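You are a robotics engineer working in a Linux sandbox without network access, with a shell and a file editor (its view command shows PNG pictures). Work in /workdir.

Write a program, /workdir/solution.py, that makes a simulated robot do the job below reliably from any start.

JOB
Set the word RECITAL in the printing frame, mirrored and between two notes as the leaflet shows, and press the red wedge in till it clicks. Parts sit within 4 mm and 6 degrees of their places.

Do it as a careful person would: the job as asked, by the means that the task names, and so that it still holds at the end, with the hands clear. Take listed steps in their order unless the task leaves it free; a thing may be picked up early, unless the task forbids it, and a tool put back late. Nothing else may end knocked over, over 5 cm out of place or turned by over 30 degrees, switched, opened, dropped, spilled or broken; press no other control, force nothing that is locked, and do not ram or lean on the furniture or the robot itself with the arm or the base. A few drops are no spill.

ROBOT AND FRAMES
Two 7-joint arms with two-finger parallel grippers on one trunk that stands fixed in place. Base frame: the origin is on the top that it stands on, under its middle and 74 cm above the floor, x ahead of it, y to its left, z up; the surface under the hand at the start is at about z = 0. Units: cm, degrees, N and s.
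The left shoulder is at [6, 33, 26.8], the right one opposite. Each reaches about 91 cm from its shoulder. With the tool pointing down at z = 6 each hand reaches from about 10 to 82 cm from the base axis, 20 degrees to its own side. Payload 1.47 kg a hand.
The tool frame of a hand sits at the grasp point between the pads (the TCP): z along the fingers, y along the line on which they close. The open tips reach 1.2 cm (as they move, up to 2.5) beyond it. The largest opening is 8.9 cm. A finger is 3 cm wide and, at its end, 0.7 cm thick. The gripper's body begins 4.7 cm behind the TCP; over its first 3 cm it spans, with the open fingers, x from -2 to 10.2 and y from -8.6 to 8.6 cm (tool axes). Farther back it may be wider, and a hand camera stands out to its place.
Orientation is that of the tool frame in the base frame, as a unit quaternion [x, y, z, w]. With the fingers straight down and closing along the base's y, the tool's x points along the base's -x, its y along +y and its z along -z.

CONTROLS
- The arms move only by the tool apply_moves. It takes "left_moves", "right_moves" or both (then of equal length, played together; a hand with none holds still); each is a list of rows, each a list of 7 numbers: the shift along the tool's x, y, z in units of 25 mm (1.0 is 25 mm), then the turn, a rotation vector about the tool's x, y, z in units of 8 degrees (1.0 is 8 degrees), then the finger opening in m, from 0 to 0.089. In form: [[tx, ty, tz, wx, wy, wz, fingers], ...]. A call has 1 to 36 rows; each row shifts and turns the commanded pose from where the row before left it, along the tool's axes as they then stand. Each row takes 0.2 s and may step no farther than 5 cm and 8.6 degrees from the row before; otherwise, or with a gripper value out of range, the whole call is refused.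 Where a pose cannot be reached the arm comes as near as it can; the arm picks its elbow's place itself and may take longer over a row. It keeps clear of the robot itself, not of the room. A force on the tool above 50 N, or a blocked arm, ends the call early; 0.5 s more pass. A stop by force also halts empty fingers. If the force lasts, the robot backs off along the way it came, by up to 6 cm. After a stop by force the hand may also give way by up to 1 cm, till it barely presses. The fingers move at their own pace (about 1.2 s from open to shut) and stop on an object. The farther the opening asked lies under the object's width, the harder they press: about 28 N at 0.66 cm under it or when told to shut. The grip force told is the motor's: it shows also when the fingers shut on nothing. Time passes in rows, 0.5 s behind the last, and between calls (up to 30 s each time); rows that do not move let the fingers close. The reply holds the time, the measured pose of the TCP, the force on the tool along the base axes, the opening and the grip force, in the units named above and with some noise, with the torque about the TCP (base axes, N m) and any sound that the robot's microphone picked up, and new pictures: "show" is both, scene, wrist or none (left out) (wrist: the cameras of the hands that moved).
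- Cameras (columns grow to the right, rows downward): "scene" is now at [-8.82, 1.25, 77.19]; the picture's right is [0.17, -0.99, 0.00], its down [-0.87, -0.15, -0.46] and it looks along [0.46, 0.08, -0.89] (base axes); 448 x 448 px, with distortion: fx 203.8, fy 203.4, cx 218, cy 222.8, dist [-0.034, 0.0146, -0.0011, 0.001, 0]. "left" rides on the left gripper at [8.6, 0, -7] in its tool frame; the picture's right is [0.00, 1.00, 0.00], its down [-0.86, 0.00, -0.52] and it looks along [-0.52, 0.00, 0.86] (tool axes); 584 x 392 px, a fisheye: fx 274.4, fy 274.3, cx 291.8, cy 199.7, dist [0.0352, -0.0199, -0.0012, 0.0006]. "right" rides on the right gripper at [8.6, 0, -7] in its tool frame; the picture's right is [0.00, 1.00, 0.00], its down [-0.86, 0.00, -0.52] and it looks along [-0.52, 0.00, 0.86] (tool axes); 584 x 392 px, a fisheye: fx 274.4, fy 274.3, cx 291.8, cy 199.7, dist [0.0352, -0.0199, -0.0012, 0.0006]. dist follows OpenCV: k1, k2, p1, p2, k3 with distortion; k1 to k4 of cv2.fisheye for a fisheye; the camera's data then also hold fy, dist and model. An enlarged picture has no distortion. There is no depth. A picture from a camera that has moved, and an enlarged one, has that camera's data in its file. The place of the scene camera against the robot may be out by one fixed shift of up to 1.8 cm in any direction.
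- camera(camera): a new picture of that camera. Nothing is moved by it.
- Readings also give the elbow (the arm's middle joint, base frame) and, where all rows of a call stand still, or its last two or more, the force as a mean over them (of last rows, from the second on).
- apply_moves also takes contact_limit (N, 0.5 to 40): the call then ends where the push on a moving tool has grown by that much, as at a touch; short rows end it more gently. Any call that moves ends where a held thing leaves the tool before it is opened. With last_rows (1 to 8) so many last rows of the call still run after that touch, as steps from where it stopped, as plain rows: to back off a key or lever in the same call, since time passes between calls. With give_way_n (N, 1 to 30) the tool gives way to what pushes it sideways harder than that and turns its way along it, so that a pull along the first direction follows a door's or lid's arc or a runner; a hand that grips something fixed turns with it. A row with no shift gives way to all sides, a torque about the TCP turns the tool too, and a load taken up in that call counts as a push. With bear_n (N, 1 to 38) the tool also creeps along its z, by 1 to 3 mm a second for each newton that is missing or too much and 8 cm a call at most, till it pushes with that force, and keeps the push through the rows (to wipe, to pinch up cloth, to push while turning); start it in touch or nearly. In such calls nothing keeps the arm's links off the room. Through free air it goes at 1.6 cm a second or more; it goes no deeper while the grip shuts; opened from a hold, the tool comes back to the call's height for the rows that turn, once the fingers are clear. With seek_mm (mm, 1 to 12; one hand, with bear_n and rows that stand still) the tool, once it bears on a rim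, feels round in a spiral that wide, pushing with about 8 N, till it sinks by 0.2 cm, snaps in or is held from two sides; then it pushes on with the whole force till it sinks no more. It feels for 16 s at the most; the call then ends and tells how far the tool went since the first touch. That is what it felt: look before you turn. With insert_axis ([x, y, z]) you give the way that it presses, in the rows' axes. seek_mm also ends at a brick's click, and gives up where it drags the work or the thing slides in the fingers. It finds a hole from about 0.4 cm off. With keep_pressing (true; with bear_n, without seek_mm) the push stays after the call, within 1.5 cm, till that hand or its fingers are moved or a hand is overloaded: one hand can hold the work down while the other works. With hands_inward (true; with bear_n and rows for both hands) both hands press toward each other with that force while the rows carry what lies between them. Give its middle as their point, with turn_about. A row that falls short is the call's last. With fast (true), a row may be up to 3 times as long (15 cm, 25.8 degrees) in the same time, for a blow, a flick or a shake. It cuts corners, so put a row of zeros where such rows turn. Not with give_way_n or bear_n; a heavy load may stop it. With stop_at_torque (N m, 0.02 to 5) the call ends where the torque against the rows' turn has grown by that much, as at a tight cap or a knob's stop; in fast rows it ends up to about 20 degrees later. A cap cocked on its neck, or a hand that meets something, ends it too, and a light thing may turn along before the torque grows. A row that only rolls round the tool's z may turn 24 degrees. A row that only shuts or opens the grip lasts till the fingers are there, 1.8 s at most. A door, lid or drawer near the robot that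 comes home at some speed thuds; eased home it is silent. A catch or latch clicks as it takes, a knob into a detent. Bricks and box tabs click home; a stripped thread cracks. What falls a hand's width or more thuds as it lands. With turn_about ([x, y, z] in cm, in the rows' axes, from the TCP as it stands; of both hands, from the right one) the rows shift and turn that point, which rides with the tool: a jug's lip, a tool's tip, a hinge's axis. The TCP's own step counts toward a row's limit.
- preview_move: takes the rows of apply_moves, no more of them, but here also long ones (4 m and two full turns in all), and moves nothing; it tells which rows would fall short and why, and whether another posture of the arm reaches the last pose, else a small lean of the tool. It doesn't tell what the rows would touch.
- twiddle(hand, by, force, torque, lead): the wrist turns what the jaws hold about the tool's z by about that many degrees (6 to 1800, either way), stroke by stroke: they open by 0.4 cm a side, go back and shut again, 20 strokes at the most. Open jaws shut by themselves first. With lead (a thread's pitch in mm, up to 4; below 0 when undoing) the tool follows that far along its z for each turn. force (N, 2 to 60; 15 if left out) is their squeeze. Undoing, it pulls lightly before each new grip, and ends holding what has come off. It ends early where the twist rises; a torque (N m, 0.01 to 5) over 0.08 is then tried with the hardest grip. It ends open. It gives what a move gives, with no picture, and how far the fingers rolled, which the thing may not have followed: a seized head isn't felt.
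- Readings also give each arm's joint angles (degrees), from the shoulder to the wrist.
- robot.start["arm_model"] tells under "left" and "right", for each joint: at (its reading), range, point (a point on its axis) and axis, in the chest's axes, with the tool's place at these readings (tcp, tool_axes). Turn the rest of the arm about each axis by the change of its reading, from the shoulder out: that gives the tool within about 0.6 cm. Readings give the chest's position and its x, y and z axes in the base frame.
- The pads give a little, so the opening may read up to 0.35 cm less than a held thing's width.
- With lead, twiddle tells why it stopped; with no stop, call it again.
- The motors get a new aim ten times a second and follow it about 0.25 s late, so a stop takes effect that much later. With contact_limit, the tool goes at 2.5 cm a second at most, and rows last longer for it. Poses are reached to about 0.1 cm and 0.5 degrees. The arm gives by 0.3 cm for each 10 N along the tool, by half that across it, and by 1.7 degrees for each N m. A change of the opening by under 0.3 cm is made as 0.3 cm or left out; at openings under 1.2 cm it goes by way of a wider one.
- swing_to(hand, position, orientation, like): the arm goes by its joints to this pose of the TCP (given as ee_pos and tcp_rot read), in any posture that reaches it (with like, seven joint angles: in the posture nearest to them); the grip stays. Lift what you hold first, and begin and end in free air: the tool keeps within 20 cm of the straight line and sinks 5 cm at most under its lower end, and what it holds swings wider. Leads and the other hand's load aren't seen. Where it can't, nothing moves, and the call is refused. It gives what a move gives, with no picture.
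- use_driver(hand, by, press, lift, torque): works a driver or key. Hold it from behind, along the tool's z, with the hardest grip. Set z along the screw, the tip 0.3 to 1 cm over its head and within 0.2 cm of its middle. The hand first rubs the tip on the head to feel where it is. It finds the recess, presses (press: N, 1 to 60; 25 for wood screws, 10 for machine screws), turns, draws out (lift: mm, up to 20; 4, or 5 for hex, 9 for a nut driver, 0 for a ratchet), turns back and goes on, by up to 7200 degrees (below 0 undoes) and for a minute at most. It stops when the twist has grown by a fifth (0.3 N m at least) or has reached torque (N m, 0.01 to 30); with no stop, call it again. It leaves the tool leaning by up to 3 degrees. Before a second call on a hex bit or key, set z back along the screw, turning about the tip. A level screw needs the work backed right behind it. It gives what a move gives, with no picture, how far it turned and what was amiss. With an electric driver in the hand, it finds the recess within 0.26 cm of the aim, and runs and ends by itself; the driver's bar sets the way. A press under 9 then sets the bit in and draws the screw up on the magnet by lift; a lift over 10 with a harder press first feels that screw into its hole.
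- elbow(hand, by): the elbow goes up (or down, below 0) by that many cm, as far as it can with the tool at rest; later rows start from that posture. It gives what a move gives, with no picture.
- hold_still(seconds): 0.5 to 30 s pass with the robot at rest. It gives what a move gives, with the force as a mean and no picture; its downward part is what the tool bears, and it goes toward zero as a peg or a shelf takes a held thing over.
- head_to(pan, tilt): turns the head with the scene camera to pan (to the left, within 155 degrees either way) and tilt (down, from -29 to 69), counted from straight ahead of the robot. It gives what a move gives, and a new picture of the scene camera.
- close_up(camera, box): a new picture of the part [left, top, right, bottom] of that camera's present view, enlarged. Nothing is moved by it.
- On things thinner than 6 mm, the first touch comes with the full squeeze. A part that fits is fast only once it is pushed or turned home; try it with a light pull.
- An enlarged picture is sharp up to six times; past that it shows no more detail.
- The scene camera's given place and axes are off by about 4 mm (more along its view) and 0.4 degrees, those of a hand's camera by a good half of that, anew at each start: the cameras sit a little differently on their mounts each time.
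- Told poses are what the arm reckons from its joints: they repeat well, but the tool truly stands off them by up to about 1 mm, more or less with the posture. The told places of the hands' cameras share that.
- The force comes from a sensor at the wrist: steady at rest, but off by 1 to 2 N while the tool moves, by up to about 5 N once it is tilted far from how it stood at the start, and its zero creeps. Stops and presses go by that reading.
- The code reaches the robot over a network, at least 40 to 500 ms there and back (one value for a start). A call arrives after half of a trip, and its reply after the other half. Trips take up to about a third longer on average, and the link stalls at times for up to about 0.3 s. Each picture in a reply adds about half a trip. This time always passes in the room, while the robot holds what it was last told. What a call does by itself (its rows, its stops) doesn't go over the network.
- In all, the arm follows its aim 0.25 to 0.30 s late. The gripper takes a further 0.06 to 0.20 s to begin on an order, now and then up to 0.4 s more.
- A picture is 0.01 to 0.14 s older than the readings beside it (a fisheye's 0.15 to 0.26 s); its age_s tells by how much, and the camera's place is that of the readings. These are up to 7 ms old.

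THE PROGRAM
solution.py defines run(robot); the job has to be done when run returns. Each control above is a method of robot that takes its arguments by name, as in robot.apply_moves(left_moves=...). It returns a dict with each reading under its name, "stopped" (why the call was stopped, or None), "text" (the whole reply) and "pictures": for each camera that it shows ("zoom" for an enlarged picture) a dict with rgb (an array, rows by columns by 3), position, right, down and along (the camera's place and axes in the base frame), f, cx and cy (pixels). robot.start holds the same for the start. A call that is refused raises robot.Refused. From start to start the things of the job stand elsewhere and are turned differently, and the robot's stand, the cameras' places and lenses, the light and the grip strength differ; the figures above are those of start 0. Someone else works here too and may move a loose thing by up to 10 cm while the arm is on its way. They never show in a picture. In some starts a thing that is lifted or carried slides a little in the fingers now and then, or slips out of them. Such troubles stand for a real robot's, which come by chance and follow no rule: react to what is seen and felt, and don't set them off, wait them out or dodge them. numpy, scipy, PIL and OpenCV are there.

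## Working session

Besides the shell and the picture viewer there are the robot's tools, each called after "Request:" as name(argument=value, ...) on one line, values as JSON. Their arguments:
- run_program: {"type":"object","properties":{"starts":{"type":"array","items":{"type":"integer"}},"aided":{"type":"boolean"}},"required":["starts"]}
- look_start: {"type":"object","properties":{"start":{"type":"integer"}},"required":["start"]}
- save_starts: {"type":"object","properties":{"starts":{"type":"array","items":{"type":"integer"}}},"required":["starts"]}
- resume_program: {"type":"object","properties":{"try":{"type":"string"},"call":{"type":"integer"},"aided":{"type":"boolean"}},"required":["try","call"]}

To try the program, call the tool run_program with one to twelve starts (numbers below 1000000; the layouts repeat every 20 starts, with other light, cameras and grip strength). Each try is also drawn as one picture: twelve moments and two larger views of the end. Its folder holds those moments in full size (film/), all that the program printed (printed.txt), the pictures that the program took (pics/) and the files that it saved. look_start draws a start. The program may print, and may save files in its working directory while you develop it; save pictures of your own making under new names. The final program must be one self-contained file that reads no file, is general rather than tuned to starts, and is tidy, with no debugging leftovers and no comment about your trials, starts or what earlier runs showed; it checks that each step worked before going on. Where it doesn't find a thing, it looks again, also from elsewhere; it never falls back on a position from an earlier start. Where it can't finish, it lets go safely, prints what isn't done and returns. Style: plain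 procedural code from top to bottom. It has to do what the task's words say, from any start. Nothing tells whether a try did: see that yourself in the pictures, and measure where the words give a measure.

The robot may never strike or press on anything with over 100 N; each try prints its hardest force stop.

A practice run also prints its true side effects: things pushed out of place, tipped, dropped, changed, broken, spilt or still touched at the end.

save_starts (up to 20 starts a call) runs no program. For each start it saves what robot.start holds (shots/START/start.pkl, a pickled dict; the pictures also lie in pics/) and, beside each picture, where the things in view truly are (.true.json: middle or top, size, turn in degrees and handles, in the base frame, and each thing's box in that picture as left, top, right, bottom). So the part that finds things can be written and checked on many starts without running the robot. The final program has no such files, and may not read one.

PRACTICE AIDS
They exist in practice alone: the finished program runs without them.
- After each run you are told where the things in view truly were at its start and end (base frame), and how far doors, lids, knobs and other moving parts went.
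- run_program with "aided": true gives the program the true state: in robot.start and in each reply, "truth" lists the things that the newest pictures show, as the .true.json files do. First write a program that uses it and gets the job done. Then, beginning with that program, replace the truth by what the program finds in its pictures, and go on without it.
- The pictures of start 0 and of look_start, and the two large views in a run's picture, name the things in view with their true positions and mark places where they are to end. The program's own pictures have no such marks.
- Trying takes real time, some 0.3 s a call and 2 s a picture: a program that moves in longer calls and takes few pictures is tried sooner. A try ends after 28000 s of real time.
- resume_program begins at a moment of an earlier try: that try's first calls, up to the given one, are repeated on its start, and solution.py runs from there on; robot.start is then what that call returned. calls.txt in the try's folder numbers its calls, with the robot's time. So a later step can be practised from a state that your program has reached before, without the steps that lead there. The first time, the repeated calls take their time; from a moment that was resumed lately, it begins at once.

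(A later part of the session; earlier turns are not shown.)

```bash
cd /workdir; cat dev/p5_see.py
```

```text
# ---------------------------------------------------------------- looking

def remounted(camera, change):
    """A camera's place and axes after a shift and a turn in its own axes."""
    return camera.place + change[:3] @ camera.axes, spin(np.radians(change[3:])) @ camera.axes


def lens_of(raw):
    return dict(f=np.array([raw['f'], raw.get('fy', raw['f'])]), centre=np.array([raw['cx'], raw['cy']]),
                fisheye=raw['dist'] if raw.get('model') == 'fisheye' else None)


def hand_camera(hand, raw):
    """A hand's camera, in the tool's axes, as one of its pictures tells it."""
    place, R = tool(hand)
    return SimpleNamespace(place=(raw['position'] - place) @ R, size=np.array(raw['rgb'].shape[1::-1]), lens=lens_of(raw),
                           axes=np.array([raw['right'], raw['down'], raw['along']]) @ R, gains=white_balance(raw['rgb']))


def view_from(hand, lens):
    place, R = tool(hand)
    return SimpleNamespace(place=place + R @ W.cameras[hand].place, axes=W.cameras[hand].axes @ R.T, **lens)


def as_picture(hand, raw):
    picture = view_from(hand, lens_of(raw))
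    picture.rgb = raw['rgb']
    add_layers(picture, W.cameras[hand].gains)
    return picture


def wide_picture(hand):
    return as_picture(hand, do('camera', camera=hand)['pictures'][hand])


def close_picture(hand, place, width=9.5):
    """An enlarged picture of what lies around place."""
    view, size = view_from(hand, W.cameras[hand].lens), W.cameras[hand].size
    side = int(np.clip(view.f[0] * width / norm(place - view.place), 98, size.min()))
    left, top = np.clip(project(view, place) - side / 2, 0, size - side).astype(int).tolist()
    return as_picture(hand, do('close_up', camera=hand, box=[left, top, left + side, top + side])['pictures']['zoom'])


def aim(hands, place, distance, heading, tilts=(0, 15, -15, 30), floor=CRUISE):
    """Points one of the hands' cameras at place, if possible from the side of heading; gives that hand."""
    options = []
    for hand in hands:
        for off, tilt in lattice(np.arange(-180, 180, 30), tilts):
            R, camera = down(heading + off, tilt), W.cameras[hand]
            found = cheapest_posture(hand, place - R @ (camera.place + distance * camera.axes[2]), R, floor)
            if found:
                options.append((found[0] + abs(off) / 15 + abs(tilt) / 10, hand, found[1]))
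    if not options:
        raise Trouble('no camera can look there')
    _, hand, joints = min(options, key=lambda option: option[0])
    travel(hand, joints, floor)
    return hand


# ---------------------------------------------------------------- finding the frame, the boards and the leaflet

def rim(half, z):
    """Points round a level rectangle."""
    return np.vstack([lattice(np.linspace(-0.9, 0.9, 7) * half[0], (-half[1], half[1]), [z]),
                      lattice((-half[0], half[0]), np.linspace(-0.8, 0.8, 4) * half[1], [z])])


def locate(picture, layer, inside, outside, xs, ys, headings):
    """Finds a thing on the table by a layer that is high at its inside points and low at its outside points."""
    points = np.vstack([inside, outside])
    weights = np.r_[np.full(len(inside), 1 / len(inside)), np.full(len(outside), -1 / len(outside))]
    step, swivel = xs[1] - xs[0], headings[1] - headings[0]
    for _ in range(3):
        spots = lattice(xs, ys, [0])
        scores = np.array([sample(picture, layer, spots[:, None] + points @ turn(2, h).T) @ weights for h in headings])
        k, i = np.unravel_index(scores.argmax(), scores.shape)
        thing = flat_thing(*spots[i, :2], headings[k])
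        step, swivel, around = step / 3, swivel / 3, np.arange(-4, 5)
        xs, ys, headings = spots[i, 0] + around * step, spots[i, 1] + around * step, headings[k] + around * swivel
    thing.score = scores.max()
    return thing


def darkness(picture, layer):
    return np.clip(1 - layer / np.percentile(picture.light, 70), 0, 0.8)


def locate_frame(picture):
    """The frame is dark blue but for the light label on its front wall."""
    inside = np.vstack([rim(FRAME_HALF - 0.5, FRAME_TOP), lattice(range(-8, 9, 2), [-1.2, 1.2], [FRAME_TOP])])
    outside = np.vstack([rim(FRAME_HALF + 0.6, FRAME_TOP), rim(FRAME_HALF + 1.5, FRAME_TOP)])
    dark = darkness(picture, picture.unblue)
    frame = locate(picture, dark, inside, outside, np.arange(10, 46, 1.2), np.arange(-30, 40, 1.2), np.arange(0, 180, 6.0))
    label = lattice(np.linspace(-2.5, 2.5, 11), [LABEL_Y - 0.4, LABEL_Y - 0.1], [FRAME_TOP])
    front, back = sample(picture, dark, to_world(frame, [label, label * [1, -1, 1]])).mean(1)
    if front > back:
        frame.R = frame.R @ turn(2, 180)
    frame.label = front, back
    return frame if frame.score > 0.25 and abs(front - back) > 0.2 else None


def locate_boards(picture):
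    """A dark board lies on either side of the frame."""
    inside = np.vstack([rim(BOARD_HALF - inset, BOARD_TOP) for inset in (0.4, 1.5, 5)])
    outside = np.vstack([rim(BOARD_HALF + outset, BOARD_TOP) for outset in (0.4, 1.5)])
    boards = [locate(picture, darkness(picture, picture.light), inside, outside, np.arange(15, 46, 1.5),
                     W.frame.place[1] + side * np.arange(12, 42, 1.5), np.arange(-30, 31, 5.0)) for side in (1, -1)]
    return [board for board in boards if board.score > 0.12]


def locate_leaflet(picture):
    """The leaflet stands behind the work and has two dark drawings of the frame near its foot."""
    def on_face(us, zs):
        u, z = lattice(us, zs).T
        return np.column_stack([u, LEAFLET_HALF_DEPTH * (z / LEAFLET_HEIGHT - 1), z])

    inside = on_face([-9.8, -7, -4, -1, 2.6, 5.4, 8, 12, 15, 18.2], [4.4, 5.4, 6.6])
    outside = np.vstack([on_face(range(-12, 20, 3), [1, 2.2]), on_face([-12.8, -11.6, 3.9, 19.8], [4, 5.5, 7]),
                         on_face(range(-9, 20, 4), [8.8])])
    leaflet = locate(picture, darkness(picture, picture.light), inside, outside, np.arange(46, 72, 1.0),
                     W.frame.place[1] + np.arange(-25, 26, 1.0), np.arange(-114, -65, 4.0))
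    return leaflet if leaflet.score > 0.2 else None


def frame_edges(picture, frame, reach):
    """Points of the frame's outline, up to reach from where expected: ray, outward normal, distance and height."""
    offsets = np.arange(-reach - 0.3, reach + 0.3, 0.02)
    edges = []
    for axis, sign in ((0, 1), (0, -1), (1, 1), (1, -1)):
        normal, length = sign * np.eye(3)[axis], FRAME_HALF[1 - axis] - 0.5
        z = FRAME_TOP if to_local(frame, picture.place) @ normal < FRAME_HALF[axis] else 0.0
        line = normal * FRAME_HALF[axis] + z * UP + np.arange(-length, length, 0.2)[:, None] * np.eye(3)[1 - axis]
        points = to_world(frame, line[:, None] + offsets[:, None] * normal)
        light = cv2.blur(sample(picture, picture.unblue, points), (3, 1))
        no_wood = sample(picture, picture.wood + picture.red, points) < 0.3
        slope = (light[:, 19:-11] - light[:, 11:-19]) * no_wood[:, 15:-15] * no_wood[:, 30:]
        for i in np.flatnonzero((slope.max(1) > 15) & in_picture(picture, points, 4).all(1)):
            crest = np.maximum(slope[i] - 0.6 * slope[i].max(), 0) * (abs(offsets - offsets[slope[i].argmax()]) < 0.2)[:-30]
            ray = picture.axes @ (crest @ points[i, 15:-15] / crest.sum() - picture.place)
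            edges.append([*ray, *normal, FRAME_HALF[axis], z])
    return np.reshape(edges, (-1, 8))


def edge_errors(picture, edges, frame, mount):
    """By how much edge points miss the frame's outline."""
    eye, axes = remounted(picture, mount)
    rays = edges[:, :3] @ axes
    points = eye + rays * ((edges[:, 7] - eye[2]) / rays[:, 2])[:, None]
    return (to_local(frame, points) * edges[:, 3:6]).sum(1) - edges[:, 6]


def fit_frame(pictures, frame, mount_doubt=1e-4):
    """The frame fitted to its outline in some pictures, or None; and the shift and turn of the camera's mount."""
    start = np.array([*frame.place[:2], heading_of(frame.R[:, 0]), 0, 0, 0, 0, 0, 0])
    doubt = np.r_[5, 5, 20, np.full(6, mount_doubt)]

    def errors(change):
        values = start + change * doubt
        return np.concatenate([edge_errors(picture, points, flat_thing(*values[:3]), values[3:])
                               for picture, points in zip(pictures, edges)])

    change = np.zeros(9)
    for reach, scale in ((0.9, 0.1), (0.6, 0.03)):
        edges = [frame_edges(picture, frame, reach) for picture in pictures]
        if min(len(points) for points in edges) < 50:
            return None, None
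        for _ in range(4):
            weights = 1 / np.hypot(1, errors(change) / scale)
            change = least_squares(lambda c: np.r_[errors(c) * weights, 0.2 * c], change, max_nfev=3).x
        frame = flat_thing(*(start + change * doubt)[:3])
    frame.misses = abs(errors(change))
    if (frame.misses < 0.08).mean() < 0.6:
        return None, None
    return frame, (change * doubt)[3:]


def adopt_frame(frame):
    """Takes a new place of the frame, and with it of the parts that are set."""
    for part in W.row:
        part.place, part.R = to_world(frame, to_local(W.frame, part.place)), frame.R @ W.frame.R.T @ part.R
    W.frame = frame


OVERVIEWS = [((36, 5, 0), 180), ((36, -12, 0), 150), ((36, 20, 0), 210), ((28, 0, 0), 90), ((28, 10, 0), 270)]


def find_layout():
    """Looks down on the table from high up until the frame, the leaflet and the boards are found."""
    for place, heading in OVERVIEWS:
        hand = aim(['left'], np.array(place), 52, heading, [10], LEAFLET_HEIGHT + 3)
        picture = wide_picture(hand)
        W.frame = locate_frame(picture)
        W.leaflet = W.frame and locate_leaflet(picture)
        if W.leaflet:
            W.boards = locate_boards(picture)
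            W.middle = np.mean([thing.place[1] for thing in [W.frame] + W.boards])
            return hand, picture
    raise Trouble('the frame and the leaflet were not found')


def find_frame(hand):
    """Looks for the frame anew."""
    for place, heading in OVERVIEWS:
        aim([hand], np.array(place), 52, heading, [10])
        frame = locate_frame(wide_picture(hand))
        if frame:
            return adopt_frame(frame)
    raise Trouble('the frame was not found')


def calibrate(hand):
    """Measures the frame from three sides, which also tells how the hand's camera really sits."""
    for _ in range(3):
        pictures = []
        for distance, side in ((30, 90), (21, 0), (21, 180)):
            aim([hand], to_world(W.frame, FRAME_TOP * UP), distance, heading_of(W.frame.R[:, 0]) + side, [0])
            pictures.append(wide_picture(hand))
        frame, mount = fit_frame(pictures, W.frame, 0.25)
        if frame:
            camera = W.cameras[hand]
            camera.place, camera.axes = remounted(camera, mount)
            return adopt_frame(frame)
        find_frame(hand)
    raise Trouble('the frame could not be measured')


# ---------------------------------------------------------------- finding the parts

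def unexplained(picture):
    """The places at which wood or red shows that nothing known accounts for, and whether each is red."""
    known = np.zeros(picture.rgb.shape[:2], np.uint8)
    for part in known_parts():
        paint(known, picture, part.kind, part.place, part.R, 1, 1)
    paint_label(known, picture, 1)
    free = 1 - cv2.dilate(known, np.ones((5, 5))).astype(np.float32)
    xs, ys = np.arange(-10, 70, 0.2), W.middle + np.arange(-64, 64, 0.2)
    points = lattice(xs, ys, [1.8]).reshape(len(xs), len(ys), 3)
    found = []
    for red in (False, True):
        mask = (sample(picture, free * (picture.red if red else picture.wood), points) > 0.5).astype(np.uint8)
        for operation, size in ((cv2.MORPH_CLOSE, 7), (cv2.MORPH_OPEN, 5)):
            mask = cv2.morphologyEx(mask, operation, cv2.getStructuringElement(cv2.MORPH_ELLIPSE, (size, size)))
        _, _, stats, centres = cv2.connectedComponentsWithStats(mask)
        for (_, _, width, height, area), (j, i) in zip(stats[1:], centres[1:]):
            place = points[int(i), int(j)]
            sight_line = np.linspace(place, picture.place, 60)
            at_work = -4 < place[0] < W.leaflet.place[0] and abs(place[1] - W.middle) < 52
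            if area > 55 and max(width, height) < 50 and at_work and leaflet_gap(sight_line).min() > 0.3:
                found.append((place, red))
    return found


def examine(hand, place, red):
    """Makes out the part at place in an enlarged picture and notes it; gives it, or None."""
    part = recognise(close_picture(hand, place), place, red)
    if part:
        W.loose = [other for other in W.loose if norm(other.place - part.place) > 1.8] + [part]
    return part


def survey(hand, picture=None):
    """Notes the parts in a camera's view that are not known yet; gives the places that stay in doubt."""
    doubtful = []
    for place, red in unexplained(picture or wide_picture(hand)):
        if all(norm(part.place - place) > 1.5 for part in known_parts()) and not examine(hand, place, red):
            doubtful.append((place, red))
    return doubtful


def look_closer(place, red, heading):
    try:
        return examine(aim(SIDE, place, 24, heading), place, red)
    except Trouble:
        return None


def find(kind):
    """A loose part of a kind. If none is known, looks where one was lost, then all over the table."""
    def candidates():
        return [part for part in W.loose if part.kind == kind]

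    areas = [np.array([x, W.middle + y, 0.0]) for x in (32, 12) for y in (0, 25, -25, 42, -42)]
    if W.last_seen is not None:
        areas = [W.last_seen * [1, 1, 0]] * 2 + sorted(areas, key=lambda area: norm(area - W.last_seen))
    for number, area in enumerate(areas * 2):
        if candidates() and W.last_seen is None:
            break
        W.last_seen = None
        heading = 180 + 135 * number
        try:
            doubtful = survey(aim(SIDE, area, 38, heading))
        except Trouble:
            continue
        unsure = [(part.place, part.kind == 'wedge') for part in W.loose if not part.sure]
        for place, red in doubtful + unsure:
            if not candidates() and red == (kind == 'wedge') and norm(place - area) < 25:
                look_closer(place, red, heading + 90)
    if not candidates():
        raise LookupError(f'the {kind} was not found')
    return max(reversed(candidates()), key=lambda part: (outside_by(W.frame, FRAME_HALF, part.place) < 0, part.sure))
```

```bash
cd /workdir; cat dev/p6_plan.py dev/p7_job.py dev/hook.py
```

```text
# ---------------------------------------------------------------- planning grips

HOVER = 8.2  # the height of the fingertips from which they go down to a part or a place
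PAD_INSET = 0.2  # the pads end this far from a part's left face, clear of its neighbour in the row
OPEN_BY = 1.3


def tool_for(held, place, R):
    """The tool's pose that puts a held part, given in the tool's axes, in a pose."""
    R_tool = R @ held.R.T
    return place - R_tool @ held.place, R_tool


def slot_pose(kind, gap=0.0):
    """The pose of the next part in the slot, a gap to the right of its place."""
    x = sum(SIZE[part.kind][0] for part in W.row) - SLOT_HALF[0] + gap + SIZE[kind][0] / 2
    return to_world(W.frame, [x, SLOT_Y, SLOT_FLOOR + SIZE[kind][2] / 2]), W.frame.R


def hover_over(place, R, way=UP):
    """The tool's place, back along a way, from which it comes down to a pose."""
    return place + way * max(3, (HOVER - place[2] - 3 * R[2, 2]) / way[2])


def is_free(place, R, way, opening, part=None):
    """Whether the hand gets down to a pose without touching anything but the part."""
    points = place + hand_points(opening) @ R.T
    return table_gap(np.vstack([points + back * way for back in (0, 1.5, 3)]), part).min() > 0.04


def reach(hand, place, R, way=UP):
    """The cost and the joint angles of the best posture from which to come down to a pose, or None."""
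    low, low_costs = postures(hand, place, R, -9)
    high, high_costs = postures(hand, hover_over(place, R, way), R, CRUISE) if len(low) else (low, None)
    if not len(high):
        return None
    apart = cdist(high, low)
    costs = np.where(apart < 55, low_costs + apart / 25, np.inf).min(1) + high_costs
    costs += norm(high - joints_of(hand)) / 100
    return (costs.min(), high[costs.argmin()]) if np.isfinite(costs.min()) else None


def make_grip(part, offset, axes, width, up, rest, cost):
    """A grip given in the part's axes. It is to leave the part in a rest, or in the slot if that is None."""
    return SimpleNamespace(place=to_world(part, offset), R=part.R @ axes, width=width, way=part.R @ up, rest=rest,
                           held=make_part(part.kind, -np.array(offset) @ axes, axes.T), cost=cost)


def setting_grips(part):
    """Grips on an upright part's front and back, so high that it can go straight into the slot."""
    size = SIZE[part.kind]
    for half_turn in (0, 180) if part.kind in ('I', 'wedge') else (0,):
        twin = make_part(part.kind, part.place, part.R @ turn(2, half_turn))
        for heading, depth in lattice((0, 180), (1.0, 0.7)):
            aside = 0 if part.kind == 'wedge' else PAD_HALF_WIDTH + PAD_INSET - size[0] / 2
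            offset = [aside, 0, size[2] / 2 - depth + fingertip(size[1])]
            yield make_grip(twin, offset, down(heading), size[1], UP, None, 15 * (1 - depth))


def leaning_grips(part, toward, angles, rest):
    """Grips with the hand leaning toward one of the part's level axes, its pads clear of the old and new ground."""
    up = RESTS[rest_of(part.R)][2]
    closing = np.cross(up, toward)
    points = OUTLINE[part.kind]
    width, middle = np.ptp(points @ closing), ((points @ closing).max() + (points @ closing).min()) / 2
    for angle, side, margin in lattice(angles, (1, -1), (0.25, 0.55)):
        back = np.cos(np.radians(angle)) * up + np.sin(np.radians(angle)) * toward
        axes = np.column_stack([np.cross(back, side * closing), side * closing, -back])
        tip = middle * closing
        for ground in [up] if rest[2] @ up else [up, toward]:
            tip = tip + ground * max(-0.2, (points @ ground).min() + margin + PAD_HALF_WIDTH * abs(axes[:, 0] @ ground))
        if ((BODY[part.kind] - tip) @ back).max() > 0.4:
            cost = 6 * margin + 2 * (1 - abs(closing[1])) + (angle / 20 if rest[2] @ up else abs(angle - 45) / 10)
            yield make_grip(part, tip + fingertip(width) * back, axes, width, up, rest, cost)


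def useful_grips(part):
    """Grips that bring a part on: into the slot, or by a quarter turn nearer to upright."""
    now = rest_of(part.R)
    if now == 0:
        return list(setting_grips(part))
    return [grip for rest, needed in zip(RESTS, TURNS_NEEDED) if needed == TURNS_NEEDED[now] - 1
            for grip in leaning_grips(part, rest[2], (25, 30, 35, 55, 60, 65), rest)]


def carrying_grips(part):
    """Grips that take a part, resting as it does, to a handier place."""
    rest = RESTS[rest_of(part.R)]
    return [grip for toward in (rest[0], -rest[0], rest[1], -rest[1])
            for grip in leaning_grips(part, toward, (0, 18, 35, 50), rest)]


def workable(part, grips):
    """Those of the grips that an arm can take, each with its hand and posture, the best first."""
    plans = []
    for grip in grips:
        if grip.way[2] < 0.6 or not is_free(grip.place, grip.R, grip.way, grip.width + OPEN_BY, part):
            continue
        for hand in SIDE:
            start = reach(hand, grip.place, grip.R, grip.way)
            end = start and (reach(hand, *tool_for(grip.held, *slot_pose(part.kind))) if grip.rest is None else [0])
            if end:
                plans.append(SimpleNamespace(**{**vars(grip), 'hand': hand, 'joints': start[1],
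                                                'cost': grip.cost + start[0] + end[0]}))
    return sorted(plans, key=lambda plan: plan.cost)


def free_spots(hand):
    """Level places with room around them, the handiest first."""
    spots = lattice(np.arange(16, 44, 2), W.middle + np.arange(-44, 45, 2), [0])
    room = np.minimum(outside_by(W.frame, FRAME_HALF, spots), leaflet_gap(spots) - 3)
    for place in [part.place for part in known_parts()] + W.blocked:
        room = np.minimum(room, norm(spots[:, :2] - place[:2]) - 2)
    for board in W.boards:
        beyond = outside_by(board, BOARD_HALF, spots)
        spots[beyond < 0, 2] = BOARD_TOP
        room[abs(beyond) < 3.2] = 0
    costs = norm(spots - [34, 18 * SIDE[hand], 0]) / 4 - np.minimum(room, 8)
    return spots[room > 3.5][np.argsort(costs[room > 3.5])]


def find_stage(hand, held, width, rest):
    """Where to put a held part down in a rest so that it can be brought on: its pose there, and the posture."""
    for spot in free_spots(hand)[:60:4]:
        options = []
        for R in turn(2, np.arange(0, 360, 30)) @ rest:
            staged = make_part(held.kind, spot + lowest(held.kind, R) * UP, R)
            pose = tool_for(held, staged.place, R)
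            found = is_free(pose[0] + 0.3 * UP, pose[1], UP, width + OPEN_BY) and reach(hand, *pose)
            if found:
                options.append((found[0], staged, found[1]))
        for _, staged, joints in sorted(options, key=lambda option: option[0])[:5]:
            if workable(staged, useful_grips(staged)):
                return staged, joints
    return None


def make_plan(part):
    """The grip by which a part is taken next."""
    for grips in (useful_grips, carrying_grips):
        for plan in workable(part, grips(part))[:4]:
            if plan.rest is None or find_stage(plan.hand, plan.held, plan.width, plan.rest):
                return plan
    return None

# ---------------------------------------------------------------- handling the parts

SQUEEZE_BY = 1.0
ENTRY_GAP = 0.35  # a block goes down this far from its neighbour and is then slid up to it
TOUCH = 4.0


def still_held(hand):
    return W.now[hand + '_grip_width'] > W.opening[hand] + 0.35


def back_off(hand):
    place, R = tool(hand)
    rise(hand, HOVER - 3 * R[2, 2])


def pick_up(kind):
    """Looks at a part from just above its grip, takes it and lifts it."""
    part, seen_by = find(kind), None
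    for _ in range(5):
        plan = make_plan(part)
        if plan is None:
            forget(part)
            W.last_seen = part.place
            raise Trouble('it offers no grip')
        hand, hover = plan.hand, hover_over(plan.place, plan.R, plan.way)
        set_fingers(hand, plan.width + OPEN_BY)
        place, R = tool(hand)
        if seen_by == hand and norm(hover - place) < 2.5 and norm(turn_between(R, plan.R)) < 25:
            break
        travel(hand, plan.joints)
        forget(part)
        W.last_seen, seen_by = part.place, hand
        part = examine(hand, part.place, kind == 'wedge')
        if part is None or part.kind != kind:
            raise Trouble('it is not where it was seen')
    else:
        raise Trouble('its pose stays in doubt')
    glide(hand, hover, plan.R)
    check_reach(hand, plan.place, plan.R)
    forget(part)
    if not glide(hand, plan.place, plan.R, 0.4, contact_limit=TOUCH):
        raise Trouble('the fingers met something')
    set_fingers(hand, max(0.0, plan.width - SQUEEZE_BY))
    if not -0.6 < W.now[hand + '_grip_width'] - plan.width < 0.25:
        set_fingers(hand, plan.width + OPEN_BY)
        raise Trouble('the fingers did not close on it')
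    W.grip = plan
    glide(hand, hover, plan.R, 1.0)


def see_held(grip):
    """Measures how the part lies in the fingers; tells whether it could be made out."""
    place, R = tool(grip.hand)
    expected = make_part(grip.held.kind, place + R @ grip.held.place, R @ grip.held.R)
    picture = close_picture(grip.hand, expected.place, 7.5)
    if not still_held(grip.hand):
        raise Trouble('it has slipped out')
    coarse, fine = (evidence(picture, expected.place, expected.kind == 'wedge', known_parts(), scale)
                    for scale in (24, 64))
    guesses = [make_part(expected.kind, expected.place + sunk * R[:, 2], spin(np.radians(tipped) * R[:, 1]) @ expected.R)
               for sunk, tipped in lattice((0, 0.4), (0, 15, -15))]
    rough = min([refine(coarse, guess, 0.15, 8, turns=[R[:, 1]]) for guess in guesses], key=lambda part: part.error)
    seen = refine(fine, rough, 0.05, 10, turns=[R[:, 1]])
    if seen.misfit < 0.06:
        grip.held = make_part(seen.kind, (seen.place - place) @ R, R.T @ seen.R)
    return seen.misfit < 0.06


def let_go(grip, by):
    set_fingers(grip.hand, grip.width + by)
    W.grip = None
    back_off(grip.hand)


def put_down(grip):
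    """Puts the held part on a free spot, from where it is taken anew."""
    hand = grip.hand
    stage = find_stage(hand, grip.held, grip.width, grip.rest)
    if stage is None:
        raise Trouble('there is no place to put it down')
    part, joints = stage
    travel(hand, joints)
    see_held(grip)
    place, R = tool_for(grip.held, part.place, part.R)
    glide(hand, hover_over(place, R), R)
    check_reach(hand, place, R)
    glide(hand, place + 1.2 * UP, R, 0.5, contact_limit=TOUCH)
    if tool(hand)[0][2] < place[2] + 1.5:
        glide(hand, place, R, 0.2, contact_limit=TOUCH)
    if tool(hand)[0][2] > place[2] + 0.9 or not still_held(hand):
        W.blocked.append(part.place)
        raise Trouble('it met something on its way down')
    let_go(grip, OPEN_BY)
    W.loose.append(part)


def follow_frame(hand):
    """Measures the frame from above the slot; looks for it if it is not there."""
    frame, _ = fit_frame([wide_picture(hand)], W.frame)
    if frame is None:
        find_frame(hand)
        raise Trouble('the frame is not where it was')
    adopt_frame(frame)


def lower_into_slot(grip, nudge):
    """Brings the held part down in the slot, nudged across it; gives the tool's pose at the part's place, or None."""
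    hand, kind = grip.hand, grip.held.kind
    follow_frame(hand)
    made_out = see_held(grip)
    along, across = W.frame.R[:, 0], W.frame.R[:, 1]
    place, R = tool_for(grip.held, *slot_pose(kind))
    if not made_out or not is_free(place + 0.25 * UP + 0.25 * along, R, UP, grip.width):
        grip.rest = RESTS[0]
        raise Trouble('it has shifted too far in the fingers')
    entry = place + nudge * across + (0.1 if kind == 'wedge' else ENTRY_GAP) * along
    depth = FRAME_TOP - SLOT_FLOOR
    glide(hand, hover_over(entry, R), R)
    check_reach(hand, entry, R)
    if glide(hand, entry + (depth + 0.3) * UP, R, 0.5, contact_limit=TOUCH):
        glide(hand, entry - 0.1 * UP, R, 0.15, contact_limit=TOUCH)
    if not still_held(hand):
        raise Trouble('it has slipped out')
    if tool(hand)[0][2] < entry[2] + depth / 2:
        return np.array([*(place + nudge * across)[:2], tool(hand)[0][2] + 0.05]), R
    back_off(hand)
    return None


def seen_in_slot(hand, part):
    """A part that should be in the slot as a picture shows it there, or None."""
    picture = close_picture(hand, part.place + UP, 7.5)
    others = [other for other in known_parts() if other is not part]
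    for scale, sigma in ((24, 0.13), (64, 0.05)):
        part = refine(evidence(picture, part.place, part.kind == 'wedge', others, scale), part, sigma, 8)
    return part if part.misfit < 0.08 else None


def is_in_place(part, place, sunk=0.3):
    off = (part.place - place) @ W.frame.R
    return (abs(off) < [0.3, 0.2, sunk]).all() and norm(turn_between(W.frame.R, part.R)) < 6


def set_in_slot(grip):
    """Sets the held part at the end of the row and checks that it sits there."""
    hand, kind = grip.hand, grip.held.kind
    found = reach(hand, *tool_for(grip.held, *slot_pose(kind)))
    if found is None:
        grip.rest = RESTS[0]
        raise Trouble('this grip does not reach the slot')
    travel(hand, found[1])
    for nudge in (0, 0, 0.12, -0.12):
        pose = lower_into_slot(grip, nudge)
        if pose:
            break
    else:
        grip.rest = RESTS[0]
        raise Trouble('it does not enter the slot')
    if kind != 'wedge':
        glide(hand, pose[0] - 0.2 * W.frame.R[:, 0], pose[1], 0.12, contact_limit=TOUCH)
    let_go(grip, 0.8)
    part = make_part(kind, *slot_pose(kind))
    W.last_seen = part.place
    follow_frame(hand)
    part = make_part(kind, *slot_pose(kind))
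    seen = seen_in_slot(hand, part)
    if kind != 'wedge' and (seen is None or not is_in_place(seen, part.place)):
        W.loose += [seen] if seen else []
        raise Trouble('it does not sit right')
    part.in_row = True
    W.row.append(part)
    W.last_seen = None


def set_next(kind):
    """Works on a part until it is in the row, starting anew wherever something goes wrong."""
    count = len(W.row)
    for _ in range(24):
        try:
            if W.grip is None:
                pick_up(kind)
            elif not still_held(W.grip.hand):
                raise Trouble('it has slipped out')
            elif W.grip.rest is None:
                set_in_slot(W.grip)
            else:
                W.last_seen = None
                put_down(W.grip)
        except Trouble as trouble:
            print(f'{kind}: {trouble}')
            if W.grip and not still_held(W.grip.hand):
                W.last_seen = tool(W.grip.hand)[0]
                let_go(W.grip, OPEN_BY)
            if W.working:
                back_off(W.working)
        if len(W.row) > count:
            return
    raise Trouble(f'the {kind} could not be set')


def press_wedge():
    wedge = W.row[-1]
    top = to_world(W.frame, to_local(W.frame, wedge.place) + [0.1, 0, 1.7])
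    hand = W.working
    R = tool(hand)[1]
    set_fingers(hand, 0.0)
    glide(hand, top + (fingertip(0) + 2) * UP, R)
    glide(hand, top + (fingertip(0) - 0.5) * UP, R, 0.15, contact_limit=TOUCH)
    print('touch', tool(hand)[0] - top - fingertip(0) * UP)
    for force in (10, 20, 30, 38):
        reply = do('apply_moves', **{hand + '_moves': [[0] * 7] * 8}, bear_n=force)
        print(force, tool(hand)[0] - top - fingertip(0) * UP, reply['text'])
        if 'click' in reply['text']:
            break
    back_off(hand)


# ---------------------------------------------------------------- the job

def get_ready(robot):
    """Parks the arms, finds the things on the table and measures the cameras' mounts."""
    vars(W).update(robot=robot, now=dict(robot.start), opening={hand: 8.9 for hand in SIDE}, working=None, grip=None,
                   refused=[], blocked=[], frame=None, leaflet=None, boards=[], loose=[], row=[], middle=0.0,
                   last_seen=None)
    W.cameras = {hand: hand_camera(hand, robot.start['pictures'][hand]) for hand in SIDE}
    for hand in SIDE:
        rise(hand, 38)
        set_fingers(hand, 4.7)
    for hand in SIDE:
        park(hand, LEAFLET_HEIGHT + 3)
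    hand, picture = find_layout()
    doubtful = survey(hand, picture) + survey('right')
    calibrate('left')
    calibrate('right')
    for place, red in doubtful + survey('left'):
        if all(norm(part.place - place) > 2 for part in W.loose):
            look_closer(place, red, 180)


def run(robot):
    try:
        get_ready(robot)
        for kind in STEPS:
            set_next(kind)
        press_wedge()
        park(W.working)
    except (Trouble, LookupError) as trouble:
        print('Not done:', trouble)


# ---- development hooks
import time as _time, pickle as _pickle, traceback as _tb
np.set_printoptions(linewidth=200, suppress=True, precision=2)
_LOG = []
_N = [0]
_KN = {'music': 'note', 'red': 'wedge'}
def _truth(kind, place):
    best = None
    for t in W.now.get('truth') or []:
        n = t['name'].split()
        k = _KN.get(n[0]) or (n[1].upper() if n[0] == 'letter' else t['name'])
        if k == kind and 'centre' in t:
            d = norm(np.array(t['centre']) - place)
            if best is None or d < best[0]:
                best = (d, t)
    return '' if best is None else 'TRUE %s yaw %s tilt %s' % (best[1]['centre'], best[1]['yaw'], best[1]['tilt'])
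def _show(p):
    if p is None:
        return 'None'
    c = p.place + (0.15 * p.R[:, 2] if p.kind != 'wedge' else 0)
    return '%s %s yaw %.1f rest %d lean %.1f misfit %.3f sure %s %s' % (p.kind, c, heading_of(p.R[:, 0]) if rest_of(p.R) not in (1, 2) else heading_of(p.R[:, 2]), rest_of(p.R), lean_of(p.R), getattr(p, 'misfit', -1), p.sure, _truth(p.kind, p.place))
def _say(*a):
    print('[%d %.0f]' % (_N[0], W.now.get('clock', 0)), *a)
def _state():
    return {k: v for k, v in vars(W).items() if k not in ('robot', 'now', 'lens')}
def _wrap(name, after):
    f = globals()[name]
    def g(*a, **k):
        r = f(*a, **k)
        after(r, *a, **k)
        return r
    globals()[name] = g
class _Robot:
    def __init__(self, robot):
        self._r = robot
        self.start, self.Refused = robot.start, robot.Refused
    def __getattr__(self, name):
        def f(**k):
            _N[0] += 1
            try:
                r = getattr(self._r, name)(**k)
            except self.Refused as e:
                _say('REFUSED', name, e, np.array(k.get('like', 0)))
                raise
            if r.get('stopped'):
                h = W.working or 'left'
                _say('  stopped', name, r['stopped'][:70], r.get(h + '_ee_pos'), r.get(h + '_wrist_force'))
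            for line in r['text'].split('\n'):
                if 'sound' in line or 'heard' in line or 'out of reach' in line or 'fall short' in line:
                    _say('  text:', line[:200])
            if name in ('camera', 'close_up'):
                _LOG.append(dict(n=_N[0], name=name, args=k, now={a: b for a, b in {**W.now, **r}.items() if a not in ('pictures', 'text', 'arm_model')}, state=_pickle.dumps(_state())))
            return r
        return f
_wrap('examine', lambda r, hand, place, red: _say('examine', hand[0], place, 'd%.0f' % norm(tool(hand)[0] - place), '->', _show(r)))
_wrap('make_plan', lambda r, part: _say('plan', part.kind, r and (r.hand, 'set' if r.rest is None else 'rest%d' % rest_of(r.rest), 'cost %.1f tilt %.0f' % (r.cost, np.degrees(np.arcsin(r.R[2, 0]))), r.joints.round())))
def _held(r, g):
    p, R = tool(g.hand)
    _say('held', r, g.held.place, turn_between(g.R0, g.held.R), 'planned', g.p0, 'width %.2f' % W.now[g.hand + '_grip_width'], _show(make_part(g.held.kind, p + R @ g.held.place, R @ g.held.R)))
_wrap('see_held', _held)
def _picked(r, kind):
    W.grip.p0, W.grip.R0 = W.grip.held.place, W.grip.held.R
_wrap('pick_up', _picked)
def _fr(r, pics, frame, doubt=0):
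    f, m = r
    _say('frame', f and (f.place[:2], '%.2f' % heading_of(f.R[:, 0]), len(f.misses), 'med %.3f in %.2f' % (np.median(f.misses), (f.misses < 0.08).mean())), m if doubt else '', _truth('printing frame', frame.place))
_wrap('fit_frame', _fr)
_wrap('find_layout', lambda r: _say('layout', ['%s %.1f %.2f' % (t.place[:2], heading_of(t.R[:, 0]), t.score) for t in [W.frame, W.leaflet] + W.boards]))
_wrap('seen_in_slot', lambda r, hand, part: _say('in slot', r and ((r.place - part.place) @ W.frame.R, turn_between(W.frame.R, r.R)), _show(r)))
_wrap('lower_into_slot', lambda r, g, nudge: _say('lowered', nudge, r and (tool(g.hand)[0] - r[0]) @ W.frame.R, 'z %.2f' % tool(g.hand)[0][2], W.now[g.hand + '_wrist_force']))
_run = run
def run(robot):
    t = _time.time()
    try:
        _run(_Robot(robot))
    except Exception:
        print(_tb.format_exc())
    _say('real time %.0f' % (_time.time() - t))
    _pickle.dump(_LOG, open('log.pkl', 'wb'))
```

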